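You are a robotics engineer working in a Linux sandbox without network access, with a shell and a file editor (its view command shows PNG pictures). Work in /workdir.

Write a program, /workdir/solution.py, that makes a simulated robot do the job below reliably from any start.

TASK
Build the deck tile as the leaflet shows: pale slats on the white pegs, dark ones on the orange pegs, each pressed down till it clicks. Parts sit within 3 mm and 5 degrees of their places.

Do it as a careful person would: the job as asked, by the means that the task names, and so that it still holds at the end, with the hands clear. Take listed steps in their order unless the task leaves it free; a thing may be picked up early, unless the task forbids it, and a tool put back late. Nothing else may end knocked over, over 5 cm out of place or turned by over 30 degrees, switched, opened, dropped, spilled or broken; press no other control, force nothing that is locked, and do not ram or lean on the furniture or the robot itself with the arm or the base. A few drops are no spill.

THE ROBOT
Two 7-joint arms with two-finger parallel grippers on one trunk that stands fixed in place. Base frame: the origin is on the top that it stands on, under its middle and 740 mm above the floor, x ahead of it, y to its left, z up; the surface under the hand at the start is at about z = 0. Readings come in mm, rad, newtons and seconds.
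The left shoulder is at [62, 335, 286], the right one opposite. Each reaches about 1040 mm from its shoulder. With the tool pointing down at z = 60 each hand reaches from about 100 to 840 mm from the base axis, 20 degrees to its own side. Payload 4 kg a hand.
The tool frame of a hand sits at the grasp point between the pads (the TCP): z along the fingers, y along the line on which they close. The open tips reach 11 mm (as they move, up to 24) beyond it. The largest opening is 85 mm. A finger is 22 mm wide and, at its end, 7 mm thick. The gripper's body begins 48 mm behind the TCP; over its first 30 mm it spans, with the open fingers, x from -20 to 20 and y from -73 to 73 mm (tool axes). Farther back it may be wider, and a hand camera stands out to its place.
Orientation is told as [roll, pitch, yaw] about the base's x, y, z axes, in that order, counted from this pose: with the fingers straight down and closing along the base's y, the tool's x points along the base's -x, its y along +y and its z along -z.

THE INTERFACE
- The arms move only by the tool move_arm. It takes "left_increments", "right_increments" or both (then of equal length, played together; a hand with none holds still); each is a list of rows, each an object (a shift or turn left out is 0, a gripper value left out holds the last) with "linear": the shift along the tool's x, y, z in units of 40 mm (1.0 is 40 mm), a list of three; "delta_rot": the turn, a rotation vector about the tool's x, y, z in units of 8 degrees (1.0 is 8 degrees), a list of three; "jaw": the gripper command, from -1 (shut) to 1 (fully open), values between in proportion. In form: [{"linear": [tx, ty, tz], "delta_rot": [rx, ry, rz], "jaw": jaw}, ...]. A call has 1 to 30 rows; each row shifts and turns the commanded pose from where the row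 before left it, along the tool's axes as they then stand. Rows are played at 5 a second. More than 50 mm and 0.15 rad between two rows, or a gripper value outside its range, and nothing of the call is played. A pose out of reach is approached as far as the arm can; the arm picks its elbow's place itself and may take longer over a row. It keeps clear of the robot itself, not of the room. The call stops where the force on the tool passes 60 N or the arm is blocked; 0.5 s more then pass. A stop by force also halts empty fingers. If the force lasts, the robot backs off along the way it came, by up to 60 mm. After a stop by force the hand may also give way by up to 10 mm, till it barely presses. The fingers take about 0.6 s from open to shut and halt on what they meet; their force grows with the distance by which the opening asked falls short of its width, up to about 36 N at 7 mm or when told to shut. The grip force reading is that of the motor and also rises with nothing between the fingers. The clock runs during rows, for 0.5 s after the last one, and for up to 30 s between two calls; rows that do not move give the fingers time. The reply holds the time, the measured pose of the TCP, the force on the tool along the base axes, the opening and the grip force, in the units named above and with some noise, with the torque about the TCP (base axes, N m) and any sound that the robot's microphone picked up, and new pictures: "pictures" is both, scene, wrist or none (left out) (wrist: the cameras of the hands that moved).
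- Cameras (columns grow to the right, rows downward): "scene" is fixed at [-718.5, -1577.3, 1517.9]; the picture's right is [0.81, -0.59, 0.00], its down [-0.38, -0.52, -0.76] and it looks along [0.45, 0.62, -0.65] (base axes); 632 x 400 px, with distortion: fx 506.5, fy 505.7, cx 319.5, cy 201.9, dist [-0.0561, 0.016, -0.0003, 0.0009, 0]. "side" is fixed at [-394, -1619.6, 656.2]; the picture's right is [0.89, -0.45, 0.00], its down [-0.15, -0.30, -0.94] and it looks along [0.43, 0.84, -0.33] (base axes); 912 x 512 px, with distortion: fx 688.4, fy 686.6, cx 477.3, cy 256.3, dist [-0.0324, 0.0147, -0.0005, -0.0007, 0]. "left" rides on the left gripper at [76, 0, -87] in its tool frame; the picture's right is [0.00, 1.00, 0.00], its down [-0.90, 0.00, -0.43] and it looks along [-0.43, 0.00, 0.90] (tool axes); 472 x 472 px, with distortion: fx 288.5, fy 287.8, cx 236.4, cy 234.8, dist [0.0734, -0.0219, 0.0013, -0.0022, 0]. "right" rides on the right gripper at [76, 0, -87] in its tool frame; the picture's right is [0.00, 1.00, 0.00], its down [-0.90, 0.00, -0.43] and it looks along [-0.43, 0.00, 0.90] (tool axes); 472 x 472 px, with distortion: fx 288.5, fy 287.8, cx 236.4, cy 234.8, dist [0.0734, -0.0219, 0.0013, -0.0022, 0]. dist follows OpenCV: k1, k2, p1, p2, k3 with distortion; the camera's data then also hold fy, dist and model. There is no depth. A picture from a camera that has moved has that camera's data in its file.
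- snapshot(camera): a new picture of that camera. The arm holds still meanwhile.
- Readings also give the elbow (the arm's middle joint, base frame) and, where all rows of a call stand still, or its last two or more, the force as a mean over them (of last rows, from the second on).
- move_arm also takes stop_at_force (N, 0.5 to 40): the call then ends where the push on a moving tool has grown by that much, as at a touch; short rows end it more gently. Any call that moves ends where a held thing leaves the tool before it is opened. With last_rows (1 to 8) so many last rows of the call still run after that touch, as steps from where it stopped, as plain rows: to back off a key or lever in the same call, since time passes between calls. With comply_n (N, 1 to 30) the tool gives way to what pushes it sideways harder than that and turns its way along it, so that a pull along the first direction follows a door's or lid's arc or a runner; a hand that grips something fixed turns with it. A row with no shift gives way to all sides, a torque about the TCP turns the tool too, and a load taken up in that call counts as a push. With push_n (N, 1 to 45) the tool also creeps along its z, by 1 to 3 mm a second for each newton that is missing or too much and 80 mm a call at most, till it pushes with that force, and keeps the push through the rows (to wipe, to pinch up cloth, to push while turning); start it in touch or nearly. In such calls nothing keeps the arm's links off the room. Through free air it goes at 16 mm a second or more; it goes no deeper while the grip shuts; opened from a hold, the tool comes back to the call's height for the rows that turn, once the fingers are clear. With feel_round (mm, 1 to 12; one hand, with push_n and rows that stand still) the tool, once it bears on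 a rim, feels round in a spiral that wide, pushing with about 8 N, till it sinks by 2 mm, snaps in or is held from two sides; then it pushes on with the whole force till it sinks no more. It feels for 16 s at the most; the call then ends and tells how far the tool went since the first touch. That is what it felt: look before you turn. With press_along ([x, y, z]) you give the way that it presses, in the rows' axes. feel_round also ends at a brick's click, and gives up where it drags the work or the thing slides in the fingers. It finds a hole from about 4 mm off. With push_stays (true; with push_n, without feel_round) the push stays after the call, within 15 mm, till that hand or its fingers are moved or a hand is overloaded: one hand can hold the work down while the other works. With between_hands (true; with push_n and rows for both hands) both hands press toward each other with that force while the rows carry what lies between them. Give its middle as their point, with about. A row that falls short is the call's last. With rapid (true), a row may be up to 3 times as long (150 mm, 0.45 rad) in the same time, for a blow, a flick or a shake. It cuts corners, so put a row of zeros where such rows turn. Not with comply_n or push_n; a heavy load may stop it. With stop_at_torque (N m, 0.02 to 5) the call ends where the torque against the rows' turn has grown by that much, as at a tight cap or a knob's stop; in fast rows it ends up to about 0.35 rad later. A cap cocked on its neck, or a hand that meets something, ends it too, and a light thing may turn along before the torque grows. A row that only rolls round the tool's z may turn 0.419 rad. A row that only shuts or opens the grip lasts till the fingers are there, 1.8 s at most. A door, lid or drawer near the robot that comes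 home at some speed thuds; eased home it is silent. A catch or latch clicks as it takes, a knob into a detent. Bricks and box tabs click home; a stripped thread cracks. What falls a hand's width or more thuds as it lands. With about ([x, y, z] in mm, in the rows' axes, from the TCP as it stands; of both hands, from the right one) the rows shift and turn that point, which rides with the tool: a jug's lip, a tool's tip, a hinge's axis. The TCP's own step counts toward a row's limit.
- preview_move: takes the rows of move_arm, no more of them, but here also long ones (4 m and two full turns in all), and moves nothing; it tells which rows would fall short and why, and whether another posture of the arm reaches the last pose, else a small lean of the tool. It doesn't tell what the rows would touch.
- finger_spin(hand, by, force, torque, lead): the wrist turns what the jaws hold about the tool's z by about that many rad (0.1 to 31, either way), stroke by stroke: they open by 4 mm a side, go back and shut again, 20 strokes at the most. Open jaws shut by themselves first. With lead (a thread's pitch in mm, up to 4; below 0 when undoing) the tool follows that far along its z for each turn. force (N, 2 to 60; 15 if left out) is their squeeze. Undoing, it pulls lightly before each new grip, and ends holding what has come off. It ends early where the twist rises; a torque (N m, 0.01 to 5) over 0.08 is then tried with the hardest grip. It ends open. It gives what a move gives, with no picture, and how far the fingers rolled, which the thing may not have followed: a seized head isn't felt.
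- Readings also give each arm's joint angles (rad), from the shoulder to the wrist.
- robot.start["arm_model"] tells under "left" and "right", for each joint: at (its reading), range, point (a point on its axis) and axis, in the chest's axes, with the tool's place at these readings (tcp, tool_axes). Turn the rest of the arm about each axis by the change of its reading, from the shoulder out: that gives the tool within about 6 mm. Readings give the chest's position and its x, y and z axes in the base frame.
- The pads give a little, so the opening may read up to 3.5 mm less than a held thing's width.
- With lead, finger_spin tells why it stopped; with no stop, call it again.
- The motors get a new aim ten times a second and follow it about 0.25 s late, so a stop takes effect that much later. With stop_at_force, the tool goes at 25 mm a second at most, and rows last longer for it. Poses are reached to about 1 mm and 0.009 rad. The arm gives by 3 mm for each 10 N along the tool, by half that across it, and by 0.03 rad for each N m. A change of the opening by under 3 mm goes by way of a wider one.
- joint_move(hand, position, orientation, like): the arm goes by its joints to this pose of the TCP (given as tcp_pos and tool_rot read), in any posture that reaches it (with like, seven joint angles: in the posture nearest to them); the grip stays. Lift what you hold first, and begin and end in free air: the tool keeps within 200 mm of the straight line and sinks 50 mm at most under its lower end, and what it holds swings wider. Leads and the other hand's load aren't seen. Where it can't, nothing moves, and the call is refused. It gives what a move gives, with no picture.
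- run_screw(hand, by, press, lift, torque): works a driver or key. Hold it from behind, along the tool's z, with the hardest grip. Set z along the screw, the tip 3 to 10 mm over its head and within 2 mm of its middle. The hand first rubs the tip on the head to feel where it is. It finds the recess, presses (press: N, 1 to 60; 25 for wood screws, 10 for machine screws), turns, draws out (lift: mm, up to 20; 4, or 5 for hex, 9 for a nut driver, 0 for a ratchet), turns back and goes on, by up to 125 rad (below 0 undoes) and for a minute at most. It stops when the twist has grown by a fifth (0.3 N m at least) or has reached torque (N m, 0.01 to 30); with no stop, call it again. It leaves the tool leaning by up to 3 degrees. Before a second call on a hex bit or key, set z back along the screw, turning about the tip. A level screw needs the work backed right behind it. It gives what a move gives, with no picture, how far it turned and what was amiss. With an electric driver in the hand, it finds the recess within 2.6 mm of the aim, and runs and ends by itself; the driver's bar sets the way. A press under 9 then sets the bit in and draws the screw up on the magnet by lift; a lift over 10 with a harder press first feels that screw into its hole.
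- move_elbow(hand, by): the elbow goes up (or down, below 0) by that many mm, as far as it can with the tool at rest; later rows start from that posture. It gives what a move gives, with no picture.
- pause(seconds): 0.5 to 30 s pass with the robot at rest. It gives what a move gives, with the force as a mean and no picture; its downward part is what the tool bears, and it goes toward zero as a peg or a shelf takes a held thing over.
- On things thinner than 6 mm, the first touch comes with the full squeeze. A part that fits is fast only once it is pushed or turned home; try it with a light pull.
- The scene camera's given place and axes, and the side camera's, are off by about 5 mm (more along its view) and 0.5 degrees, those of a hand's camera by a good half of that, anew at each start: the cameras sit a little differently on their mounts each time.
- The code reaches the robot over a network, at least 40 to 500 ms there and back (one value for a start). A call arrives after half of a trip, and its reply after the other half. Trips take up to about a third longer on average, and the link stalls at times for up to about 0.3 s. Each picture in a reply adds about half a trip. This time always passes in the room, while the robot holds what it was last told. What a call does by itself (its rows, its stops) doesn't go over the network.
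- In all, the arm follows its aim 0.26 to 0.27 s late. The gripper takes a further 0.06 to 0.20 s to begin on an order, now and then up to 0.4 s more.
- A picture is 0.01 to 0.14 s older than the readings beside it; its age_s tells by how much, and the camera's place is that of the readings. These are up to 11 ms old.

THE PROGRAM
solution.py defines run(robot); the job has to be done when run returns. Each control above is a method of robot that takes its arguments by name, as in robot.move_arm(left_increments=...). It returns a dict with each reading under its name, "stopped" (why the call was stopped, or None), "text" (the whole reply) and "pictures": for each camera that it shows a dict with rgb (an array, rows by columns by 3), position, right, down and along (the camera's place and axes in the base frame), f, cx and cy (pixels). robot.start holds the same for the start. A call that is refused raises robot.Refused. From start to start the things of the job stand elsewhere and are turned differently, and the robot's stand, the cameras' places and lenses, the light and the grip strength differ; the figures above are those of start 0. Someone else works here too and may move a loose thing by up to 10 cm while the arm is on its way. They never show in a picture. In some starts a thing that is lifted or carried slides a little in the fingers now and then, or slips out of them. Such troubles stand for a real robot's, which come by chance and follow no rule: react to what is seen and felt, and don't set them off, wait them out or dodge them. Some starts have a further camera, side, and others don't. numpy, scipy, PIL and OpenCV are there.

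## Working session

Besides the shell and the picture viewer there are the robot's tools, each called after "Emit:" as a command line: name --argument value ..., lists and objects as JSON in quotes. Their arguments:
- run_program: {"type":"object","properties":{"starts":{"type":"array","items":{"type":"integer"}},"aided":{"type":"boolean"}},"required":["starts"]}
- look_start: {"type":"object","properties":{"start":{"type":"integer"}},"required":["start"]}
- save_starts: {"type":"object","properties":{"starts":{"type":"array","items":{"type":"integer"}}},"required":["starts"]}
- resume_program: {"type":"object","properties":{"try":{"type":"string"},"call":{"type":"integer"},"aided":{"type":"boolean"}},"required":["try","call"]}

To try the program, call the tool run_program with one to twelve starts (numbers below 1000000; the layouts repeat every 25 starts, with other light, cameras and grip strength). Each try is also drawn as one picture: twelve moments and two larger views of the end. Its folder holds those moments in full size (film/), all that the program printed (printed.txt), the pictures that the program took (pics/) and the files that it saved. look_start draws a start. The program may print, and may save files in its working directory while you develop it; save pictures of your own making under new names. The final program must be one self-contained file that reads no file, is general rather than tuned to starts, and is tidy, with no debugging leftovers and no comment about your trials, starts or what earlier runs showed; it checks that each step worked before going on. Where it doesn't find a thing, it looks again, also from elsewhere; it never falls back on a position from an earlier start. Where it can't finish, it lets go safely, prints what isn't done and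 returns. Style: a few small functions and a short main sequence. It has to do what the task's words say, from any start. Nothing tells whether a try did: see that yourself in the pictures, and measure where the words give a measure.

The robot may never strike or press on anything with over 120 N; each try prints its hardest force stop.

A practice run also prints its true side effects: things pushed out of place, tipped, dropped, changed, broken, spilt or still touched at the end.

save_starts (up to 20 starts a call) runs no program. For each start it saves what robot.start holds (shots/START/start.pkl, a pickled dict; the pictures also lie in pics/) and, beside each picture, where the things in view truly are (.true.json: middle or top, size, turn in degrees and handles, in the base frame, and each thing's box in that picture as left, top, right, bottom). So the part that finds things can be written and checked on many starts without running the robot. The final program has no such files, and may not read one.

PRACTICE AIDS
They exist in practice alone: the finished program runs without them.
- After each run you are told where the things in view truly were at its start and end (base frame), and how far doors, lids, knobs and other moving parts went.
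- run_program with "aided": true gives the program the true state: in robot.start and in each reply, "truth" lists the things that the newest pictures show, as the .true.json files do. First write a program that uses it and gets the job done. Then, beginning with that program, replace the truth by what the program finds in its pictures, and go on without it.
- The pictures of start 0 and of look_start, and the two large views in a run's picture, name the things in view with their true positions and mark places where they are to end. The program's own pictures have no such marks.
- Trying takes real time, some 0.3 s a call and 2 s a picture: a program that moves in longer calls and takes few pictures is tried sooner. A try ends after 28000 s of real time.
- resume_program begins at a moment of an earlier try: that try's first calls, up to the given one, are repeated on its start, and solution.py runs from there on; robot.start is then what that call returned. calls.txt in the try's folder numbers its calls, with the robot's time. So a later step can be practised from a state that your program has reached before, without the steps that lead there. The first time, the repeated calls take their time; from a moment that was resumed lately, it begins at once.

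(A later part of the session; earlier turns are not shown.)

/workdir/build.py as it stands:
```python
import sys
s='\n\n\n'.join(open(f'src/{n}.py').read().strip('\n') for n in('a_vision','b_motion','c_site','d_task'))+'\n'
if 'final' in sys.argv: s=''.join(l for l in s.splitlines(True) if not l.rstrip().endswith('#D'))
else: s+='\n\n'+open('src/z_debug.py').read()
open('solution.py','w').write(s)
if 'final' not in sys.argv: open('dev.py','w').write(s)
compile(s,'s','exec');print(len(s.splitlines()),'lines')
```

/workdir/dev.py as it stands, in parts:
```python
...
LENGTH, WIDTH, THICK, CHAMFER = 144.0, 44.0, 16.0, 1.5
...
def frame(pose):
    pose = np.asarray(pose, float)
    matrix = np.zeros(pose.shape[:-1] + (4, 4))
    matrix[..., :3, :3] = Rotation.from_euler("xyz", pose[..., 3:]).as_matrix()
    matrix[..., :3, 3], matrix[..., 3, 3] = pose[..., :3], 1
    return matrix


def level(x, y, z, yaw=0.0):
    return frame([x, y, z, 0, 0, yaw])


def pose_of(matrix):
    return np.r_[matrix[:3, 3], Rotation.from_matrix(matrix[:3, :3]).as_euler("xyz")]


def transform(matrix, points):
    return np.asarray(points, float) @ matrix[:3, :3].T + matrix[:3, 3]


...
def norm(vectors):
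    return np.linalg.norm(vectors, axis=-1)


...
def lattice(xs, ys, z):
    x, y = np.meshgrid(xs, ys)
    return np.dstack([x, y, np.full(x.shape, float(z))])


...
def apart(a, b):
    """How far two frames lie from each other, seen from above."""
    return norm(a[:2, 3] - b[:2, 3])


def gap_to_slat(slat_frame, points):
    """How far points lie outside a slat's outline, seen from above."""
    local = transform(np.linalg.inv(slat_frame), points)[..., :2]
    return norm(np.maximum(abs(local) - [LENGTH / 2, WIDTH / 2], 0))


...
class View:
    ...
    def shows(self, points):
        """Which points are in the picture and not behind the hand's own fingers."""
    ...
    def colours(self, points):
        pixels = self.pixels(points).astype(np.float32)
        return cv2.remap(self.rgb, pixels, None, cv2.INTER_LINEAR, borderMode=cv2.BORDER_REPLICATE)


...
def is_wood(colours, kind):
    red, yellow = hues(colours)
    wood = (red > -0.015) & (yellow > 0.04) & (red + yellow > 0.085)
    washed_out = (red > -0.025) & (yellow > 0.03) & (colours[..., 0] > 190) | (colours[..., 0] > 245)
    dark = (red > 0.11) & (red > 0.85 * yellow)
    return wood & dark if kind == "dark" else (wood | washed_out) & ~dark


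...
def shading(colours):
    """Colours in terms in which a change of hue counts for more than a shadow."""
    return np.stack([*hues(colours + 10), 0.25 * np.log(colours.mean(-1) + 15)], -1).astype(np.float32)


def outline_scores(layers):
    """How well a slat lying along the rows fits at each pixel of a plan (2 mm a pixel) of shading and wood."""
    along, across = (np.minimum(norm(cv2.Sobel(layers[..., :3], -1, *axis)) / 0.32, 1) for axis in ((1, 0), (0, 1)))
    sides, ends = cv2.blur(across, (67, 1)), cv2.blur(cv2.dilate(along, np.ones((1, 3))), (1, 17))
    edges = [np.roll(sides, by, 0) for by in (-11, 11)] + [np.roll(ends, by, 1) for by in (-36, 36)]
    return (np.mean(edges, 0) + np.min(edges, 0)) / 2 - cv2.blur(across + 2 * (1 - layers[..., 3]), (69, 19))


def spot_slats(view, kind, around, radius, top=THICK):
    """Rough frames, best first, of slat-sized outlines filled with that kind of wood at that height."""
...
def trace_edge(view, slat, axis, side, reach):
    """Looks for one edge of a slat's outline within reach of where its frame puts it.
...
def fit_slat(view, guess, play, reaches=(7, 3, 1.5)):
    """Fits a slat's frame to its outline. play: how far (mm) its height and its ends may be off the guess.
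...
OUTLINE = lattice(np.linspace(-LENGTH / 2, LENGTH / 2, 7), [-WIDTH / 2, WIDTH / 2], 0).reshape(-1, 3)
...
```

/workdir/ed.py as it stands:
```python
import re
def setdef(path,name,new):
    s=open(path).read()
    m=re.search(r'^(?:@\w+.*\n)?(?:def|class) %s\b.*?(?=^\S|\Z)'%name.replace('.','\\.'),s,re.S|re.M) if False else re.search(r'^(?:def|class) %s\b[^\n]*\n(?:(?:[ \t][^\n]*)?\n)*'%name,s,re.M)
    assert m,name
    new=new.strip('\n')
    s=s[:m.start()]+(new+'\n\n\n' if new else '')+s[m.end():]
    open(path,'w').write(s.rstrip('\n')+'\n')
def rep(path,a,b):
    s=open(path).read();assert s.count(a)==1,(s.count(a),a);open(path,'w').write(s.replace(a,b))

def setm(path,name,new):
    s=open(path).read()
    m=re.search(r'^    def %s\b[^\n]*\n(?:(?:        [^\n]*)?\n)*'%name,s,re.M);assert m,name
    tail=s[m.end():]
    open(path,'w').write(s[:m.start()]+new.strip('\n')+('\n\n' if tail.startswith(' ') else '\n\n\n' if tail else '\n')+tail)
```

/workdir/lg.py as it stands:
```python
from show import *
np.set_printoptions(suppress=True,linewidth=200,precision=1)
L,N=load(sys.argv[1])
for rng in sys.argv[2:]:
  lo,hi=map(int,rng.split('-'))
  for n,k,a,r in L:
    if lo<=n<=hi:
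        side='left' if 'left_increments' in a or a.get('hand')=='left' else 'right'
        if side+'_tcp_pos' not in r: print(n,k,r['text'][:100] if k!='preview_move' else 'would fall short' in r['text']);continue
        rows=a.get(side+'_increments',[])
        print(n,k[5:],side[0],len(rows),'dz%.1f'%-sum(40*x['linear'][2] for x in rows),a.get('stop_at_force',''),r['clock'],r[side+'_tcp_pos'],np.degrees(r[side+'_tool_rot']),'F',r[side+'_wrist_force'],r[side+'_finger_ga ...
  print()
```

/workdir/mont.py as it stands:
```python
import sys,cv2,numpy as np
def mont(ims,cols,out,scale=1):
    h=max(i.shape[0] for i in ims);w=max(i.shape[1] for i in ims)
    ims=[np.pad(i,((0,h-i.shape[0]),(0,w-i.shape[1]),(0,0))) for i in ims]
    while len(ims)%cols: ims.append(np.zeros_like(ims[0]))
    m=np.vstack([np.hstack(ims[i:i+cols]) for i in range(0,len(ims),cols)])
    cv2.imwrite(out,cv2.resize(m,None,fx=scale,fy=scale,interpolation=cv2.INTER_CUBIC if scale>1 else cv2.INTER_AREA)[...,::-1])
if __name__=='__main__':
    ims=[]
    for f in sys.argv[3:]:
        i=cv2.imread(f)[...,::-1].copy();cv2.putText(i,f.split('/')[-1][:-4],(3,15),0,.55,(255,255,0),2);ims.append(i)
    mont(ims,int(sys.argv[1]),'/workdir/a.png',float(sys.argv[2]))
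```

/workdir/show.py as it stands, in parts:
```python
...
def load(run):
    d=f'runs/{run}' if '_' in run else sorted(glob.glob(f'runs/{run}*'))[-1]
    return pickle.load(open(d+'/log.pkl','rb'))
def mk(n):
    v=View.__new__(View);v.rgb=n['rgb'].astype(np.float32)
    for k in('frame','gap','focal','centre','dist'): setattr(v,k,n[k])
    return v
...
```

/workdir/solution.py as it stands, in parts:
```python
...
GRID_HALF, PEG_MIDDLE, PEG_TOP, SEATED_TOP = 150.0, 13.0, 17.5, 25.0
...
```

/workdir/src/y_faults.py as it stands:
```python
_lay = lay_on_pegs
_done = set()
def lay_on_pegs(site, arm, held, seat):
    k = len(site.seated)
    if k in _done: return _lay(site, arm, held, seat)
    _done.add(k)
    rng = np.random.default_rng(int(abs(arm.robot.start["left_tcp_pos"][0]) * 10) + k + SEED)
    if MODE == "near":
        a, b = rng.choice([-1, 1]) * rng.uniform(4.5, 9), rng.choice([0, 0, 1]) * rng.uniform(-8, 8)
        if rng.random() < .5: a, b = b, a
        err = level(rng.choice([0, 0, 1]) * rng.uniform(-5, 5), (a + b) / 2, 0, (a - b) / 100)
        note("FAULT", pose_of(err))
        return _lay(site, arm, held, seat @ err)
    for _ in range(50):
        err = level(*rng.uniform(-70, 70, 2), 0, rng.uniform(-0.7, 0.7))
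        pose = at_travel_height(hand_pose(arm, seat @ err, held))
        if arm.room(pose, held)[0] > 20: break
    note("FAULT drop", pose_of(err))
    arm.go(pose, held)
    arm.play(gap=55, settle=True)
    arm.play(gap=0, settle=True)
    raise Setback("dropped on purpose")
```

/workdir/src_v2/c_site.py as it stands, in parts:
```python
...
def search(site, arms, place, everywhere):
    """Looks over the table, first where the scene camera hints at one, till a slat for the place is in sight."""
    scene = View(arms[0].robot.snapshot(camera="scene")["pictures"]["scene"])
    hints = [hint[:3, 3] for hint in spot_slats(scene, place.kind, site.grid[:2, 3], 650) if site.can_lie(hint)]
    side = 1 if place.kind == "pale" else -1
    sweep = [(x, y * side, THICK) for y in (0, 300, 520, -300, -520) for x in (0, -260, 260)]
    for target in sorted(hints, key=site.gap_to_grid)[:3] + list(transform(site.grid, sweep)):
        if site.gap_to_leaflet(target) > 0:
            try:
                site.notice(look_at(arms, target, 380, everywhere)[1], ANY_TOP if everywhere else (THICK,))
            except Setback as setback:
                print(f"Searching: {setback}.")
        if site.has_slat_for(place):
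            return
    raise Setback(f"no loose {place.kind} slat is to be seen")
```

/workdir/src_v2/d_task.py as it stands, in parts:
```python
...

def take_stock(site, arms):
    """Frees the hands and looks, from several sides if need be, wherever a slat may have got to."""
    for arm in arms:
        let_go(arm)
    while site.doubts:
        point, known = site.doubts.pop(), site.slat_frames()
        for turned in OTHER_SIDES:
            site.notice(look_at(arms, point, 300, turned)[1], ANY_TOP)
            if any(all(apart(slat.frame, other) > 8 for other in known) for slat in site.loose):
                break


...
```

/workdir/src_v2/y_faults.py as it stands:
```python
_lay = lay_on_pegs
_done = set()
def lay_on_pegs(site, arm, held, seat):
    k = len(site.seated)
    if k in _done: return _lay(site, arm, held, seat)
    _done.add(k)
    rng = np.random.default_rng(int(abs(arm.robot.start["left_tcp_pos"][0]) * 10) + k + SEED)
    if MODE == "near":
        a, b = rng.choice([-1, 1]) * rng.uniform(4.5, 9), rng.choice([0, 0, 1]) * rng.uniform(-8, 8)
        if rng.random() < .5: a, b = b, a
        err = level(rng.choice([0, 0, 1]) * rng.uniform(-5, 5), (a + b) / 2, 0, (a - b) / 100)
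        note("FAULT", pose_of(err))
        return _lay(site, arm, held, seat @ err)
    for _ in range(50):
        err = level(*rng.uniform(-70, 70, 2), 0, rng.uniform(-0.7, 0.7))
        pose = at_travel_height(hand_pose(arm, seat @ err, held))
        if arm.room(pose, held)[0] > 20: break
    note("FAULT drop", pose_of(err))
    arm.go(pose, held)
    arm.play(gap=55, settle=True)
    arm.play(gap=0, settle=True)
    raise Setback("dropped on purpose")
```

Emit:
run_program --starts '[0,3,9]' --aided true

```text
start 0: the program ran to its end; ended at 1044 s after 569 calls; force stops 0; side effects: none; picture: runs/016_start0/film.png
truly, at the start (base frame, mm): pale tile slat middle [209.0, 140.0, 8.0], turned 155.0 degrees; pale tile slat middle [201.0, 244.0, 8.0], turned 13.0 degrees; pale tile slat middle [250.0, 384.0, 8.0], turned 162.0 degrees; pale tile slat middle [397.0, 152.0, 8.0], turned 5.0 degrees; pale tile slat middle [421.0, 240.0, 8.0], turned 3.0 degrees; pale tile slat middle [445.0, 368.0, 8.0], turned -31.0 degrees; dark tile slat middle [226.0, -324.0, 8.0], turned -78.0 degrees; dark tile slat middle [265.0, -400.0, 8.0], turned -89.0 degrees; dark tile slat middle [148.0, -529.0, 8.0], turned 15.0 degrees; dark tile slat middle [459.0, -339.0, 8.0], turned 81.0 degrees; dark tile slat middle [368.0, -528.0, 8.0], turned 10.0 degrees; dark tile slat middle [635.0, -400.0, 8.0], turned 63.0 degrees; leaflet middle [634.0, -73.0, 133.0], turned -90.0 degrees; tile grid middle [350.0, -85.0, 9.0], turned -90.0 degrees
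truly, at the end (base frame, mm): pale tile slat middle [375.0, -10.0, 17.0], turned 90.0 degrees; pale tile slat middle [275.0, -161.0, 17.0], turned 90.0 degrees; pale tile slat middle [325.0, -161.0, 17.0], turned 91.0 degrees; pale tile slat middle [425.0, -10.0, 17.0], turned 90.0 degrees; pale tile slat middle [475.0, -10.0, 17.0], turned 90.0 degrees; pale tile slat middle [225.0, -161.0, 17.0], turned -90.0 degrees; dark tile slat middle [275.0, -11.0, 17.0], turned -90.0 degrees; dark tile slat middle [275.0, 39.0, 17.0], turned -90.0 degrees; dark tile slat middle [275.0, -61.0, 17.0], turned 90.0 degrees; dark tile slat middle [425.0, -160.0, 17.0], turned 90.0 degrees; dark tile slat middle [425.0, -110.0, 17.0], turned 90.0 degrees; dark tile slat middle [426.0, -210.0, 17.0], turned 90.0 degrees

start 3: the program ran to its end; ended at 534 s after 272 calls; force stops 0; side effects: none; picture: runs/016_start3/film.png
truly, at the start (base frame, mm): pale tile slat middle [282.0, 25.0, 8.0], turned 14.0 degrees; pale tile slat middle [138.0, 194.0, 8.0], turned 57.0 degrees; pale tile slat middle [297.0, 298.0, 8.0], turned -17.0 degrees; pale tile slat middle [443.0, 50.0, 8.0], turned -1.0 degrees; pale tile slat middle [474.0, 146.0, 8.0], turned -15.0 degrees; pale tile slat middle [498.0, 296.0, 8.0], turned -64.0 degrees; dark tile slat middle [241.0, -418.0, 8.0], turned -89.0 degrees; dark tile slat middle [239.0, -489.0, 8.0], turned -82.0 degrees; dark tile slat middle [129.0, -576.0, 8.0], turned 80.0 degrees; dark tile slat middle [427.0, -417.0, 8.0], turned -100.0 degrees; dark tile slat middle [470.0, -495.0, 8.0], turned -86.0 degrees; dark tile slat middle [363.0, -655.0, 8.0], turned -2.0 degrees; tile grid middle [350.0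, -185.0, 9.0], turned -90.0 degrees; leaflet middle [629.0, -176.0, 133.0], turned -90.0 degrees
truly, at the end (base frame, mm): pale tile slat middle [282.0, 25.0, 8.0], turned 14.0 degrees; pale tile slat middle [138.0, 194.0, 8.0], turned 57.0 degrees; pale tile slat middle [297.0, 298.0, 8.0], turned -17.0 degrees; pale tile slat middle [442.0, -111.0, 22.0], turned 91.0 degrees; pale tile slat middle [474.0, 146.0, 8.0], turned -15.0 degrees; pale tile slat middle [498.0, 296.0, 8.0], turned -64.0 degrees; dark tile slat middle [241.0, -418.0, 8.0], turned -89.0 degrees; dark tile slat middle [239.0, -489.0, 8.0], turned -82.0 degrees; dark tile slat middle [129.0, -576.0, 8.0], turned 80.0 degrees; dark tile slat middle [427.0, -417.0, 8.0], turned -100.0 degrees; dark tile slat middle [470.0, -495.0, 8.0], turned -86.0 degrees; dark tile slat middle [363.0, -655.0, 8.0], turned -2.0 degrees

start 9: the program ran to its end; ended at 2174 s after 1005 calls; force stops 0; side effects: none; picture: runs/016_start9/film.png
truly, at the start (base frame, mm): pale tile slat middle [260.0, 254.0, 8.0], turned -173.0 degrees; pale tile slat middle [212.0, 358.0, 8.0], turned 27.0 degrees; pale tile slat middle [263.0, 531.0, 8.0], turned 83.0 degrees; pale tile slat middle [442.0, 242.0, 8.0], turned -7.0 degrees; pale tile slat middle [432.0, 362.0, 8.0], turned 11.0 degrees; pale tile slat middle [456.0, 448.0, 8.0], turned -172.0 degrees; dark tile slat middle [321.0, -250.0, 8.0], turned -178.0 degrees; dark tile slat middle [183.0, -274.0, 8.0], turned 172.0 degrees; dark tile slat middle [393.0, -457.0, 8.0], turned 15.0 degrees; dark tile slat middle [441.0, -227.0, 8.0], turned -97.0 degrees; dark tile slat middle [445.0, -317.0, 8.0], turned -77.0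 degrees; dark tile slat middle [509.0, -473.0, 8.0], turned -179.0 degrees; leaflet middle [643.0, 59.0, 133.0], turned -89.0 degrees; tile grid middle [350.0, 15.0, 9.0], turned -90.0 degrees
truly, at the end (base frame, mm): pale tile slat middle [274.0, -60.0, 17.0], turned -90.0 degrees; pale tile slat middle [224.0, -60.0, 17.0], turned 90.0 degrees; pale tile slat middle [254.0, -118.0, 33.0], turned 75.0 degrees; pale tile slat middle [424.0, 90.0, 17.0], turned -90.0 degrees; pale tile slat middle [474.0, 90.0, 17.0], turned 90.0 degrees; pale tile slat middle [374.0, 90.0, 17.0], turned -90.0 degrees; dark tile slat middle [321.0, -250.0, 8.0], turned -178.0 degrees; dark tile slat middle [183.0, -274.0, 8.0], turned 172.0 degrees; dark tile slat middle [393.0, -457.0, 8.0], turned 15.0 degrees; dark tile slat middle [441.0, -227.0, 8.0], turned -97.0 degrees; dark tile slat middle [445.0, -317.0, 8.0], turned -77.0 degrees; dark tile slat middle [509.0, -473.0, 8.0], turned -179.0 degrees
```

```bash
cd /workdir && grep -v '^$' runs/016_start3/printed.txt | sed -n '/FAULT/,$p' | cut -c1-190 | head -40; echo; grep -v '^$' runs/016_start9/printed.txt | grep -E '^(Slat|Done|Not|Try|Search|With|CRASH|cpu)|HEARD|STOPPED|REFUSED| slide |FAULT' | cut -c1-110 | uniq -c | head -40
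```

```text
#44 113s FAULT drop [9.9 -13.3 0.0|0.0 0.0 27.7] 
#48 125s SETBACK [438.4 -99.9 76.1|0.0 0.0 117.9] 0.00 None 
Slat 1: dropped on purpose.
#51 130s notice [-205.  225.] ((p [388.5 -127.0 33.6|-5.7 2.5 117.6])) 
#53 134s notice [-205.  225.] ((p [386.7 -128.1 31.8|-10.8 1.2 117.1])) 
#55 139s at grip left [385.1 -128.4 41.8|-10.8 1.2 117.3] [-0.3 1.0 -11.1|-0.0 -0.6 -0.3] 0.35  TRUE [388.0, -128.0, 22.0] 117.0 167
#60 147s in hand [-0.5 0.7 -12.1|-1.6 -1.4 -0.2] 0.26 at [423.6 -109.8 63.6|-1.4 -1.4 90.1]  TRUE [424.0, -110.0, 55.0] 90.0 177
#61 149s in hand [-0.3 0.7 -11.8|-2.4 -1.0 -0.2] 0.11 at [424.4 -109.7 42.1|-1.0 0.5 90.1]  TRUE [425.0, -110.0, 34.0] 90.0 178
#62 152s laid [426.3 -109.4 45.8|2.3 1.1 90.3] slat [425.1 -109.9 34.1|-0.1 0.1 90.0] seat [424.6 -109.7 25.0|0.0 0.0 90.2] False 
#67 159s pressed 0 8.50 False 
#68 160s SETBACK [424.8 -109.4 70.3|0.0 0.0 90.4] 0.00 None 
Slat 1: the slat did not click home.
#72 166s notice [-205.  225.] ((p [474.2 146.6 16.3|-0.1 -0.0 166.0]) (p [426.1 -110.2 36.3|-0.6 2.7 90.0])) 
#72 166s ease [426.1 -110.2 36.3|-0.6 2.7 90.0] ((-0.40 -1.40 0.00) (-0.60 -1.60 0.00)) 
#85 193s pressed 0 8.30 False 
Slat 1: the slat did not click home.
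#90 200s notice [-205.  220.] ((p [281.4 25.1 16.1|0.0 0.1 14.2]) (p [420.1 -109.8 29.2|-0.1 -1.1 90.1])) 
#90 200s ease [420.1 -109.8 29.2|-0.1 -1.1 90.1] ((-0.10 4.40 0.00) (-0.20 4.40 0.00)) 
#103 225s pressed 0 8.80 False 
Slat 1: the slat did not click home.
#108 232s notice [-205.  220.] ((p [281.6 24.7 16.1|0.0 -0.0 14.2]) (p [406.3 -107.8 34.7|-4.0 5.0 89.6])) 
#110 238s notice [-205.  220.] ((p [405.2 -108.6 32.2|-11.1 1.2 89.7])) 
#112 242s at grip left [403.5 -107.7 41.3|-11.3 1.1 89.7] [-0.5 0.9 -10.6|0.1 -0.4 -0.2] 0.38  TRUE [407.0, -109.0, 22.0] 90.0 166
#117 250s in hand [-0.5 0.7 -11.9|-1.4 -1.4 0.1] 0.21 at [423.6 -109.6 64.1|-1.3 -1.3 90.2]  TRUE [424.0, -110.0, 56.0] 90.0 178
#118 252s in hand [-0.5 0.7 -11.7|-1.9 -1.1 0.2] 0.14 at [425.3 -110.0 42.5|-0.9 0.1 90.3]  TRUE [426.0, -110.0, 34.0] 90.0 179
#119 255s laid [425.8 -109.5 45.6|1.8 0.9 90.1] slat [424.8 -110.1 34.0|-0.2 -0.2 90.3] seat [424.6 -109.7 25.0|0.0 0.0 90.2] False 
#124 262s pressed 0 8.40 False 
#125 263s SETBACK [424.8 -110.1 70.5|0.1 0.3 90.1] 0.20 None 
Slat 1: the slat did not click home.
#129 268s notice [-205.  220.] ((p [473.9 146.9 16.5|-0.1 -0.0 165.8]) (p [425.7 -110.1 35.7|-0.3 2.1 90.2]) (p [475.9 119.7 43.8|7.7 0.8 164.9])) 
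#129 268s ease [425.7 -110.1 35.7|-0.3 2.1 90.2] ((-0.40 -1.20 0.00) (-0.50 -1.10 0.00)) 
#142 296s pressed 0 8.50 False 
Slat 1: the slat did not click home.
#147 302s notice [-205.  220.] ((p [281.4 24.9 16.1|0.0 0.0 14.1]) (p [407.4 -109.4 35.5|-4.2 5.8 90.1])) 
#149 309s notice [-205.  220.] ((p [406.6 -110.4 31.7|-11.9 1.1 90.3])) 
#151 313s at grip left [404.4 -98.4 40.8|-11.6 1.1 90.2] [-12.1 0.5 -10.4|-0.4 -0.6 -0.0] 0.35  TRUE [408.0, -111.0, 22.0] 90.0 166
#156 320s in hand [-12.0 0.7 -11.1|-1.5 -0.9 0.0] 0.25 at [424.1 -109.7 65.3|-1.4 -0.8 90.0]  TRUE [425.0, -110.0, 57.0] 90.0 177
#157 322s in hand [-12.0 0.8 -11.2|-2.2 -1.0 -0.0] 0.12 at [424.4 -109.2 41.6|-0.6 -0.2 90.1]  TRUE [425.0, -110.0, 33.0] 90.0 179
#158 325s laid [426.2 -97.8 44.8|2.2 1.0 90.1] slat [425.0 -110.0 33.8|0.1 0.0 90.0] seat [424.6 -109.7 25.0|0.0 0.0 90.2] False 
#163 333s pressed 0 8.60 False 

      1 #48 129s FAULT drop [18.4 24.0 0.0|0.0 0.0 29.8] 
      1 Slat 1: dropped on purpose.
      1 #81 196s FAULT drop [8.3 26.2 0.0|0.0 0.0 6.9] 
      1 Slat 2: dropped on purpose.
      1 Slat 2: the slat is no longer where it was.
      1 #120 279s FAULT drop [28.7 -59.7 0.0|0.0 0.0 7.1] 
      1 Slat 3: dropped on purpose.
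      1 Slat 3: the slat is no longer where it was.
      1 Slat 4: the slat is no longer where it was.
      1 #183 439s FAULT drop [-36.5 20.2 0.0|0.0 0.0 11.4] 
      1 Slat 4: dropped on purpose.
      1 #220 521s FAULT drop [5.5 43.4 0.0|0.0 0.0 15.0] 
      1 Slat 5: dropped on purpose.
      1 #265 610s FAULT drop [-58.6 69.9 0.0|0.0 0.0 -14.7] 
      1 Slat 6: dropped on purpose.
     11 Slat 6: no loose pale slat is to be seen.
      1 Not done: slat 6 could not be fitted; 7 of the 12 slats are not fitted.
      1 cpu 217
```

```bash
cd /workdir && grep -v '^$' runs/016_start9/printed.txt | sed -n '/#265 /,$p' | cut -c1-170 | head -12; cat show.py | head -30; python3 lg.py 016_start3 44-48 | cut -c1-260
```

```text
#265 610s FAULT drop [-58.6 69.9 0.0|0.0 0.0 -14.7] 
#272 625s SETBACK [254.1 -117.6 76.1|-0.1 0.0 255.2] 0.30 None 
Slat 6: dropped on purpose.
#275 630s notice [-170.  255.] ((d [321.2 -251.0 15.3|-0.0 -0.8 91.8]) (d [443.0 -228.2 15.6|-0.0 0.1 173.1]) (d [182.4 -276.0 15.2|0.1 -0.9 82.3])) 
#279 640s notice [-170.  255.] ((d [320.2 -251.3 15.4|0.0 -0.8 91.5])) 
#282 648s notice [-170.  255.] () 
#286 656s notice [-170.  255.] () 
#289 663s notice [-170.  255.] () 
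#293 670s notice [-165.  255.] () 
#297 681s notice [-165.  255.] () 
#302 694s notice [-165.  255.] () 
#307 703s notice [-165.  260.] () 
import sys,pickle,glob,numpy as np,cv2
from dev import *
from mont import mont
def load(run):
    d=f'runs/{run}' if '_' in run else sorted(glob.glob(f'runs/{run}*'))[-1]
    return pickle.load(open(d+'/log.pkl','rb'))
def mk(n):
    v=View.__new__(View);v.rgb=n['rgb'].astype(np.float32)
    for k in('frame','gap','focal','centre','dist'): setattr(v,k,n[k])
    return v
def draw(n,slats=None):
    v=mk(n);im=n['rgb'].copy()
    for s in n['slats'] if slats is None else slats:
        for p in v.pixels(transform(s,[(72,22,0),(72,-22,0),(-72,-22,0),(-72,22,0),(0,22,0),(0,-22,0)])): cv2.circle(im,tuple(p.round().astype(int)),2,(0,255,255),-1)
    cv2.putText(im,'%d %s'%(n['n'],n['tag']),(3,15),0,.55,(255,255,0),2);return im
if __name__=='__main__':
    ims=[]
    for a in sys.argv[1:]:
        run,ns=a.split(':');L,N=load(run)
        for k in ns.split(','): ims+=[draw(n) for n in N if n['n']==int(k)]
    mont(ims,min(4,len(ims)),'a.png',.85)
44 arm l 3 dz50.6  113.4 [443.6, 49.8, 76.0] [ 0.1  0.1 -0.7] F [0.3, 0.1, -0.9] 43.8 21.3  
45 _move l 0 dz0.0  117.5 [440.7, -24.9, 76.2] [ 0.  -0.2 58.2] F [0.7, 0.1, -2.2] 43.8 21.7  
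46 _move l 0 dz0.0  121.7 [438.3, -100.0, 76.1] [  0.    0.  117.6] F [-0.6, 0.6, -1.4] 43.8 21.7  
47 arm l 3 dz0.0  123.1 [438.3, -99.9, 76.2] [  0.    0.  117.9] F [0.1, -0.6, 0.0] 55.2 0.1  
48 arm l 3 dz0.0  125.0 [438.4, -99.9, 76.1] [  0.    0.  117.9] F [0.5, -0.3, 0.4] 0.0 17.2  
```

```bash
cd /workdir && python3 show.py 016_start9:275,279,282 016_start3:51,53,55,60
```

```text
(no output)
```

View /workdir/a.png

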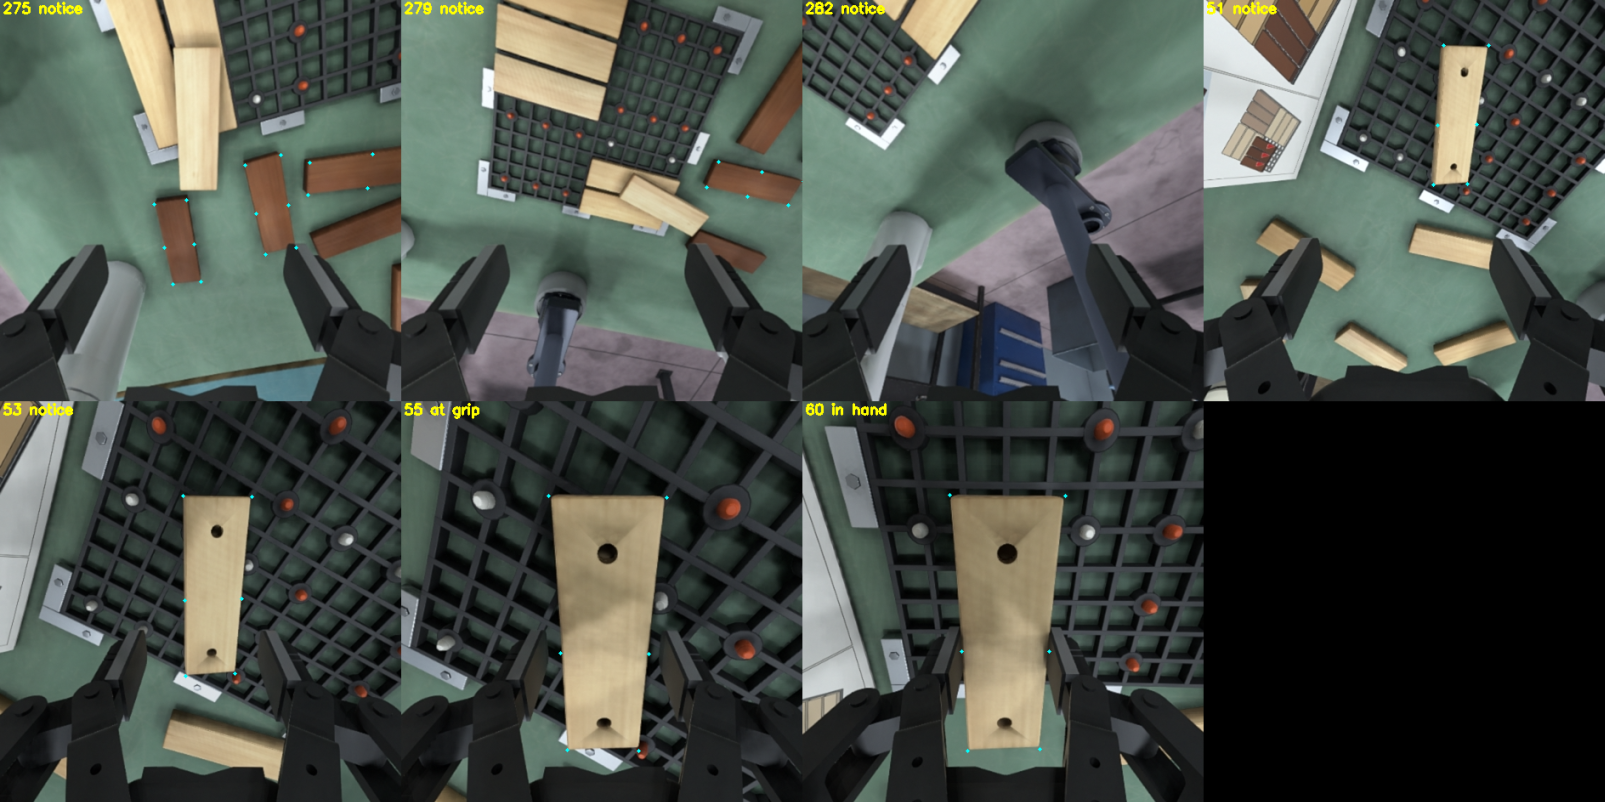

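```bash
cd /workdir && cat > t15.py <<'E'
from show import *
import dev
np.set_printoptions(suppress=True,linewidth=200,precision=3)
L,N=load('016_start9')
T=level(254,-118,41,np.radians(75))
for n in N:
    if n['n']<275 or n['n']>400: continue
    v=mk(n)
    if not v.shows(transform(T,OUTLINE)).all(): continue
    g=spot_slats(v,'pale',T[:3,3],100,41.)
    f,m=fit_slat(v,T,15)
    pts=transform(T,lattice(np.arange(-100,100,2.),np.arange(-100,100,2.),0));c=v.colours(pts)
    sc=outline_scores(np.dstack([shading(c),is_wood(c,'pale')]))
    print(n['n'],round(norm(v.frame[:3,3]-T[:3,3])),[round(apart(x,T)) for x in g],'score',sc[47:54,47:54].max().round(2),'fit',(pose_of(f)-pose_of(T)).round(2),round(m,2),[round(float(trace_edge(v,T,a,s,3)[3]),3) for a in(0,1) for s in(-1,1)])
E
python3 t15.py
```

```text
275 272 [1] score 0.88 fit [-0.42 -0.73 -0.28 -0.01  0.    0.01] 0.21 [0.071, 0.05, 0.062, 0.059]
312 474 [3] score 0.43 fit [0. 0. 0. 0. 0. 0.] inf [0.033, 0.005, 0.008, 0.015]
379 474 [2] score 0.46 fit [0. 0. 0. 0. 0. 0.] inf [0.033, 0.006, 0.008, 0.016]
```

```bash
cd /workdir && for d in runs/00[6-9]* runs/01[0-5]*; do grep -B1 'slipped out' $d/printed.txt | grep SETBACK | sed "s|^|$d |" | cut -c6-90; done | head -50; ls -d runs/00[6-9]* runs/01[0-5]* | wc -l
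```

```text
010_start29 #58 116s SETBACK [450.1 -34.6 75.6|0.0 0.3 67.3] 0.00 None 
010_start29 #160 297s SETBACK [393.7 -14.9 73.9|0.0 -0.5 118.5] 0.30 None 
010_start29 #250 443s SETBACK [328.0 -444.6 75.1|0.1 -0.3 234.1] 0.00 None 
010_start8 #34 79s SETBACK [327.7 134.8 76.8|0.1 0.0 129.8] 0.00 None 
010_start8 #146 279s SETBACK [-28.3 160.3 76.2|-0.1 -0.0 132.9] 0.00 None 
011_start15 #32 80s SETBACK [349.4 440.8 76.6|0.1 -0.0 162.5] 0.00 None 
011_start15 #82 179s SETBACK [366.1 306.0 75.7|0.1 0.3 275.9] 0.00 None 
011_start15 #121 256s SETBACK [415.6 701.9 76.0|-0.2 0.0 160.3] 0.00 None 
011_start15 #266 534s SETBACK [223.1 107.7 76.9|0.0 0.0 176.5] 0.00 None 
011_start15 #328 645s SETBACK [340.0 19.1 75.3|0.0 -0.2 191.9] 0.00 None 
011_start20 #31 69s SETBACK [444.3 460.4 75.5|0.0 0.2 181.6] 0.00 None 
011_start20 #41 82s SETBACK [470.3 526.3 75.1|0.3 0.2 190.8] 0.00 None 
011_start24 #360 608s SETBACK [165.8 -572.7 75.4|-0.2 -0.1 195.2] 0.00 None 
011_start7 #52 103s SETBACK [477.8 457.1 77.1|0.3 0.1 165.2] 0.00 None 
015_start12 #331 645s SETBACK [322.6 180.9 75.7|0.0 -0.3 117.6] 0.00 None 
47
```

```bash
cd /workdir && python3 lg.py 015_start12 328-332 | cut -c1-200; for d in runs/013* runs/014* runs/016*; do echo $d $(grep -c 'slipped\|left the tool' $d/printed.txt) $(grep -c 'no longer where' $d/printed.txt); done
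```

```text
328 arm l 7 dz-19.8 5 639.6 [321.8, 325.9, 23.3] [ -0.2   0.  124.5] F [0.6, -0.1, 0.0] 60.3 0.0  
329 arm l 3 dz0.0  641.3 [322.0, 325.9, 23.4] [ -0.2   0.1 124.5] F [0.3, 0.0, 0.0] 44.1 38.5  
330 arm l 3 dz52.4  642.5 [321.0, 326.1, 75.7] [ -0.2   0.1 124.5] F [0.1, 0.5, -0.4] 44.1 38.7  
331 _move l 0 dz0.0  644.8 [322.6, 180.9, 75.7] [  0.   -0.3 117.6] F [-0.7, -0.2, -0.1] 0.0 29.1  stopped (left hand): the held thing left the tool; the comma
332 _move l 0 dz0.0  647.0 [329.7, 167.7, 151.3] [ -0.1  -8.7 117.5] F [-0.6, 0.4, 0.3] 0.0 29.2  

runs/013_start15 6 0
runs/013_start2 0 0
runs/013_start20 0 0
runs/013_start21 0 0
runs/013_start24 8 0
runs/013_start33 0 0
runs/013_start38 4 1
runs/013_start6 0 1
runs/014_start2 0 2
runs/014_start21 0 1
runs/014_start22 0 1
runs/016_start0 0 0
runs/016_start3 0 0
runs/016_start9 0 3
```

```bash
cd /workdir && for d in runs/013_start15 runs/013_start24 runs/013_start38; do grep -A3 'left the tool' $d/printed.txt | grep -v STOPPED | cut -c1-120; done | head -40
```

```text
#48 136s SETBACK [424.2 289.6 75.6|-0.1 0.1 90.0] 0.00 None 
Slat 1: the left arm was stopped: stopped (left hand): the held thing left the tool; the commanded pose is now the measu
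#51 141s notice [-185.  240.] ((p [435.3 547.2 16.6|0.1 -0.3 8.9]) (p [411.6 330.1 35.4|-5.7 3.7 114.4])) 
#53 147s notice [-185.  240.] ((p [411.3 329.6 32.3|-12.4 1.0 114.7])) 
#55 152s at grip left [409.0 329.0 41.6|-12.4 1.1 114.5] [-0.2 0.1 -10.5|-0.2 -0.6 -0.0] 0.35  TRUE [414.0, 330.0, 22.0]
--
#163 373s SETBACK [403.2 399.3 76.1|0.1 0.1 129.0] 0.10 None 
Slat 5: the left arm was stopped: stopped (left hand): the held thing left the tool; the commanded pose is now the measu
#166 378s notice [-190.  235.] ((p [247.3 645.7 16.3|0.0 -0.2 38.5]) (p [328.4 462.4 16.4|0.1 -0.1 146.8])) 
#168 384s notice [-190.  235.] ((p [328.3 462.3 17.0|-0.0 0.0 146.7])) 
#170 389s at grip left [328.8 462.7 25.4|0.2 0.0 146.6] [0.5 0.6 -9.0|-0.2 -0.0 0.1] 0.05  TRUE [329.0, 463.0, 8.0] -33.
--
#222 500s SETBACK [424.0 140.2 76.0|0.1 0.0 179.8] 0.10 None 
Slat 7: the left arm was stopped: stopped (left hand): the held thing left the tool; the commanded pose is now the measu
#225 506s notice [-190.  235.] ((d [429.2 23.7 17.5|-0.1 -0.7 177.3])) 
#228 514s notice [-190.  235.] ((d [428.7 23.9 19.5|-0.1 -1.0 177.5])) 
#230 518s at grip left [428.9 24.0 28.4|-0.1 -0.9 177.5] [0.3 0.2 -9.2|-0.0 0.7 -0.1] 0.35  TRUE [429.0, 25.0, 12.0] 87.
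#210 406s SETBACK [367.6 178.7 75.8|0.1 0.2 48.3] 0.00 None 
Slat 6: the left arm was stopped: stopped (left hand): the held thing left the tool; the commanded pose is now the measu
#213 411s notice [-240.  190.] ((p [382.7 236.2 16.0|-0.0 0.1 39.8])) 
#215 416s notice [-240.  190.] ((p [382.6 235.9 16.7|0.0 0.1 39.7])) 
#217 420s at grip left [382.1 235.9 25.6|0.0 0.2 39.7] [0.5 0.0 -9.4|-0.0 -0.2 -0.0] 0.11  TRUE [382.0, 236.0, 8.0] -140
--
#272 513s SETBACK [446.1 -483.4 76.3|-0.3 0.0 181.5] 0.00 None 
Slat 8: the right arm was stopped: stopped (right hand): the held thing left the tool; the commanded pose is now the mea
#275 518s notice [-240.  185.] ((d [445.6 -517.6 15.8|-0.0 0.1 176.5]) (d [226.9 -405.4 15.2|0.0 -1.3 0.7]) (d [159.5 -4
#277 523s notice [-240.  185.] ((d [445.4 -517.4 16.3|0.0 0.3 176.5])) 
#279 527s at grip right [433.6 -517.1 24.9|-0.1 0.0 176.4] [-11.6 -0.3 -8.8|0.1 0.3 0.1] 0.11  TRUE [445.0, -517.0, 8.0]
--
#341 646s SETBACK [329.3 -307.0 76.1|0.0 0.1 180.7] 0.00 None 
Slat 10: the right arm was stopped: stopped (right hand): the held thing left the tool; the commanded pose is now the me
#344 652s notice [-240.  185.] ((d [380.1 -267.1 38.6|-3.2 -3.5 88.8]) (d [329.7 -314.0 41.3|-0.3 1.8 178.1])) 
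#346 658s notice [-240.  185.] ((d [331.2 -314.2 41.6|-0.6 0.3 178.0])) 
#348 663s at grip right [331.4 -314.5 51.4|-0.7 0.4 178.1] [0.5 0.0 -10.1|0.2 0.1 -0.1] 0.10  TRUE [332.0, -314.0, 33.0]
--
#422 797s SETBACK [344.2 -387.8 75.9|0.1 -0.1 178.6] 0.00 None 
Slat 12: the right arm was stopped: stopped (right hand): the held thing left the tool; the commanded pose is now the me
#425 803s notice [-240.  185.] ((d [335.1 -433.3 15.3|0.0 1.0 178.3])) 
#427 810s notice [-240.  185.] ((d [337.0 -432.8 16.5|0.0 0.3 178.1])) 
#429 814s at grip right [336.3 -433.0 25.9|0.1 0.0 178.1] [-0.1 -0.0 -9.9|-0.1 0.3 0.0] 0.06  TRUE [337.0, -433.0, 8.0] 
```

```bash
cd /workdir && python3 - <<'E'
from ed import *
setdef('src/c_site.py','same_slat','''
def same_slat(a, b):
    """Whether two frames overlap too much to be of two slats, side by side or one on the other."""
    stacked = abs(a[2, 3] - b[2, 3]) > THICK - 4 and apart(a, b) > 20
    return gap_to_slat(a, b[:3, 3]) < 5 and abs(a[:3, 0] @ b[:3, 0]) > 0.95 and not stacked
''')
E
grep -n same_slat src/*.py; python3 build.py && timeout 570 python3 t10.py 016_start0 013_start24 2>&1 | head -40
```

```text
src/c_site.py:102:            if not any(same_slat(slat.frame, other.frame) for other in distinct):
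src/c_site.py:116:                    trials = [(seat, 1.5) for seat in map(self.seat, PLACES) if same_slat(seat, guess)]
src/c_site.py:161:def same_slat(a, b):
src/d_task.py:150:        if same_slat(other.frame, slat.frame) and apart(other.frame, slat.frame) < 15:
1192 lines
FALSE runs/013_start24 17 pale [478.9  78.1  27.6  -2.1   2.7  83.7] dist 495 oblique 50 nearest 17
FALSE runs/013_start24 36 dark [ 170.5 -455.5   32.4    8.2    3.5    0.9] dist 527 oblique 53 nearest 30
FALSE runs/013_start24 36 pale [374.5  37.8  32.8   7.7  -7.2 167.7] dist 292 oblique 43 nearest 33
FALSE runs/013_start24 344 dark [ 380.1 -267.1   38.6   -3.2   -3.5   88.8] dist 267 oblique 20 nearest 47
runs/013_start24 seen 37 miss 0
MISS runs/016_start0 40 dark [265.0, -400.0, 8.0] 0 dist 538 oblique 53
MISS runs/016_start0 436 dark [252.0, -73.0, 30.0] 14 dist 274 oblique 9
runs/016_start0 seen 48 miss 2
```

```bash
cd /workdir && python3 - <<'E'
from ed import *
rep('src/d_task.py','def take_stock(site, arms):\n    """Frees the hands and looks, from several sides if need be, wherever a slat may have got to."""','def take_stock(site, arms, kind):\n    """Frees the hands and looks, from several sides if need be, wherever a slat of that kind may have got to."""')
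rep('src/d_task.py','if any(all(apart(slat.frame, other) > 8 for other in known) for slat in site.loose):','if any(all(apart(slat.frame, other) > 8 for other in known) for slat in site.loose if slat.kind == kind):')
rep('src/d_task.py','    take_stock(site, arms)\n','    take_stock(site, arms, place.kind)\n')
rep('src/c_site.py','''for x in (0, -260, 260)]
''','''for x in (0, -260, 260)]
    sweep += [(x, y, SEATED_TOP) for x in (-100, 100) for y in (-100, 100)]
''')
rep('src/c_site.py','"""Looks over the table, first where the scene camera hints at one, till a slat for the place is in sight."""','"""Looks over table and grid, first where the scene camera hints at one, till a slat for the place is in sight."""')
E
python3 build.py && (echo 'MODE, SEED = "drop", 0'; cat src/y_faults.py) >> solution.py
```

```text
1193 lines
```

Emit:
run_program --starts '[9,14,16,19]' --aided true

```text
start 9: the program ran to its end; ended at 480 s after 224 calls; force stops 0; side effects: none; picture: runs/017_start9/film.png
truly, at the start (base frame, mm): pale tile slat middle [260.0, 254.0, 8.0], turned -173.0 degrees; pale tile slat middle [212.0, 358.0, 8.0], turned 27.0 degrees; pale tile slat middle [263.0, 531.0, 8.0], turned 83.0 degrees; pale tile slat middle [442.0, 242.0, 8.0], turned -7.0 degrees; pale tile slat middle [432.0, 362.0, 8.0], turned 11.0 degrees; pale tile slat middle [456.0, 448.0, 8.0], turned -172.0 degrees; dark tile slat middle [321.0, -250.0, 8.0], turned -178.0 degrees; dark tile slat middle [183.0, -274.0, 8.0], turned 172.0 degrees; dark tile slat middle [393.0, -457.0, 8.0], turned 15.0 degrees; dark tile slat middle [441.0, -227.0, 8.0], turned -97.0 degrees; dark tile slat middle [445.0, -317.0, 8.0], turned -77.0 degrees; dark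 tile slat middle [509.0, -473.0, 8.0], turned -179.0 degrees; leaflet middle [643.0, 59.0, 133.0], turned -89.0 degrees; tile grid middle [350.0, 15.0, 9.0], turned -90.0 degrees
truly, at the end (base frame, mm): pale tile slat middle [260.0, 254.0, 8.0], turned -173.0 degrees; pale tile slat middle [212.0, 358.0, 8.0], turned 27.0 degrees; pale tile slat middle [263.0, 531.0, 8.0], turned 83.0 degrees; pale tile slat middle [409.0, 88.0, 22.0], turned -90.0 degrees; pale tile slat middle [432.0, 362.0, 8.0], turned 11.0 degrees; pale tile slat middle [456.0, 448.0, 8.0], turned -172.0 degrees; dark tile slat middle [321.0, -250.0, 8.0], turned -178.0 degrees; dark tile slat middle [183.0, -274.0, 8.0], turned 172.0 degrees; dark tile slat middle [393.0, -457.0, 8.0], turned 15.0 degrees; dark tile slat middle [441.0, -227.0, 8.0], turned -97.0 degrees; dark tile slat middle [445.0, -317.0, 8.0], turned -77.0 degrees; dark tile slat middle [509.0, -473.0, 8.0], turned -179.0 degrees

start 14: the program ran to its end; ended at 1288 s after 560 calls; force stops 0; side effects: none; picture: runs/017_start14/film.png
truly, at the start (base frame, mm): pale tile slat middle [221.0, 449.0, 8.0], turned 12.0 degrees; pale tile slat middle [277.0, 554.0, 8.0], turned -6.0 degrees; pale tile slat middle [164.0, 684.0, 8.0], turned 65.0 degrees; pale tile slat middle [435.0, 440.0, 8.0], turned -6.0 degrees; pale tile slat middle [560.0, 565.0, 8.0], turned 90.0 degrees; pale tile slat middle [446.0, 565.0, 8.0], turned 112.0 degrees; dark tile slat middle [196.0, -28.0, 8.0], turned -104.0 degrees; dark tile slat middle [350.0, -116.0, 8.0], turned -83.0 degrees; dark tile slat middle [169.0, -215.0, 8.0], turned -130.0 degrees; dark tile slat middle [480.0, -33.0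, 8.0], turned 96.0 degrees; dark tile slat middle [528.0, -181.0, 8.0], turned -17.0 degrees; dark tile slat middle [344.0, -282.0, 8.0], turned 16.0 degrees; tile grid middle [350.0, 215.0, 9.0], turned -90.0 degrees; leaflet middle [644.0, 249.0, 133.0], turned -90.0 degrees
truly, at the end (base frame, mm): pale tile slat middle [325.0, 141.0, 17.0], turned 90.0 degrees; pale tile slat middle [275.0, 141.0, 17.0], turned -90.0 degrees; pale tile slat middle [225.0, 141.0, 17.0], turned 90.0 degrees; pale tile slat middle [425.0, 291.0, 17.0], turned -90.0 degrees; pale tile slat middle [375.0, 291.0, 17.0], turned 90.0 degrees; pale tile slat middle [475.0, 291.0, 17.0], turned 90.0 degrees; dark tile slat middle [425.0, 91.0, 17.0], turned -90.0 degrees; dark tile slat middle [275.0, 341.0, 17.0], turned -90.0 degrees; dark tile slat middle [425.0, 191.0, 17.0], turned -90.0 degrees; dark tile slat middle [425.0, 141.0, 17.0], turned 90.0 degrees; dark tile slat middle [275.0, 241.0, 17.0], turned -90.0 degrees; dark tile slat middle [275.0, 291.0, 17.0], turned 90.0 degrees; long side slat middle [378.0, -775.0, 31.0], turned -90.0 degrees; long side slat middle [326.0, -775.0, 31.0], turned -90.0 degrees; long side slat middle [274.0, -775.0, 31.0], turned -90.0 degrees; handle bar middle [460.0, -775.0, 9.0], turned -89.0 degrees

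start 16: the program ran to its end; ended at 222 s after 96 calls; force stops 0; side effects: none; picture: runs/017_start16/film.png
truly, at the start (base frame, mm): pale tile slat middle [377.0, 351.0, 8.0], turned 156.0 degrees; pale tile slat middle [200.0, 117.0, 8.0], turned 152.0 degrees; pale tile slat middle [213.0, 331.0, 8.0], turned 69.0 degrees; pale tile slat middle [370.0, 92.0, 8.0], turned 4.0 degrees; pale tile slat middle [410.0, 170.0, 8.0], turned 3.0 degrees; pale tile slat middle [430.0, 248.0, 8.0], turned 5.0 degrees; dark tile slat middle [193.0, -336.0, 8.0], turned 94.0 degrees; dark tile slat middle [161.0, -476.0, 8.0], turned 76.0 degrees; dark tile slat middle [291.0, -604.0, 8.0], turned 176.0 degrees; dark tile slat middle [389.0, -360.0, 8.0], turned -87.0 degrees; dark tile slat middle [382.0, -453.0, 8.0], turned -98.0 degrees; dark tile slat middle [432.0, -608.0, 8.0], turned -12.0 degrees; leaflet middle [589.0, -120.0, 133.0], turned -92.0 degrees; tile grid middle [300.0, -135.0, 9.0], turned -90.0 degrees
truly, at the end (base frame, mm): pale tile slat middle [377.0, 351.0, 8.0], turned 156.0 degrees; pale tile slat middle [200.0, 117.0, 8.0], turned 152.0 degrees; pale tile slat middle [213.0, 331.0, 8.0], turned 69.0 degrees; pale tile slat middle [375.0, -60.0, 17.0], turned 90.0 degrees; pale tile slat middle [483.0, -78.0, 24.0], turned 88.0 degrees; pale tile slat middle [430.0, 248.0, 8.0], turned 5.0 degrees; dark tile slat middle [193.0, -336.0, 8.0], turned 94.0 degrees; dark tile slat middle [161.0, -476.0, 8.0], turned 76.0 degrees; dark tile slat middle [291.0, -604.0, 8.0], turned 176.0 degrees; dark tile slat middle [389.0, -360.0, 8.0], turned -87.0 degrees; dark tile slat middle [382.0, -453.0, 8.0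], turned -98.0 degrees; dark tile slat middle [432.0, -608.0, 8.0], turned -12.0 degrees

start 19: the program ran to its end; ended at 1224 s after 635 calls; force stops 0; side effects: none; picture: runs/017_start19/film.png
truly, at the start (base frame, mm): pale tile slat middle [89.0, 236.0, 8.0], turned -179.0 degrees; pale tile slat middle [256.0, 45.0, 8.0], turned -5.0 degrees; pale tile slat middle [332.0, 345.0, 8.0], turned 7.0 degrees; pale tile slat middle [442.0, 67.0, 8.0], turned 2.0 degrees; pale tile slat middle [497.0, 142.0, 8.0], turned 4.0 degrees; pale tile slat middle [361.0, 230.0, 8.0], turned 11.0 degrees; dark tile slat middle [235.0, -441.0, 8.0], turned 86.0 degrees; dark tile slat middle [304.0, -581.0, 8.0], turned 8.0 degrees; dark tile slat middle [136.0, -605.0, 8.0], turned -158.0 degrees; dark tile slat middle [459.0, -407.0, 8.0], turned -80.0 degrees; dark tile slat middle [424.0, -482.0, 8.0], turned -91.0 degrees; dark tile slat middle [440.0, -575.0, 8.0], turned -90.0 degrees; tile grid middle [350.0, -185.0, 9.0], turned -90.0 degrees; leaflet middle [647.0, -167.0, 133.0], turned -91.0 degrees
truly, at the end (base frame, mm): pale tile slat middle [275.0, -261.0, 17.0], turned 90.0 degrees; pale tile slat middle [475.0, -111.0, 17.0], turned -90.0 degrees; pale tile slat middle [225.0, -261.0, 17.0], turned -90.0 degrees; pale tile slat middle [425.0, -111.0, 17.0], turned 90.0 degrees; pale tile slat middle [325.0, -261.0, 17.0], turned -90.0 degrees; pale tile slat middle [375.0, -111.0, 17.0], turned 90.0 degrees; dark tile slat middle [275.0, -161.0, 17.0], turned 90.0 degrees; dark tile slat middle [275.0, -111.0, 17.0], turned 90.0 degrees; dark tile slat middle [275.0, -61.0, 17.0], turned -90.0 degrees; dark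 tile slat middle [425.0, -261.0, 17.0], turned -90.0 degrees; dark tile slat middle [425.0, -311.0, 17.0], turned -90.0 degrees; dark tile slat middle [425.0, -211.0, 17.0], turned -90.0 degrees
```

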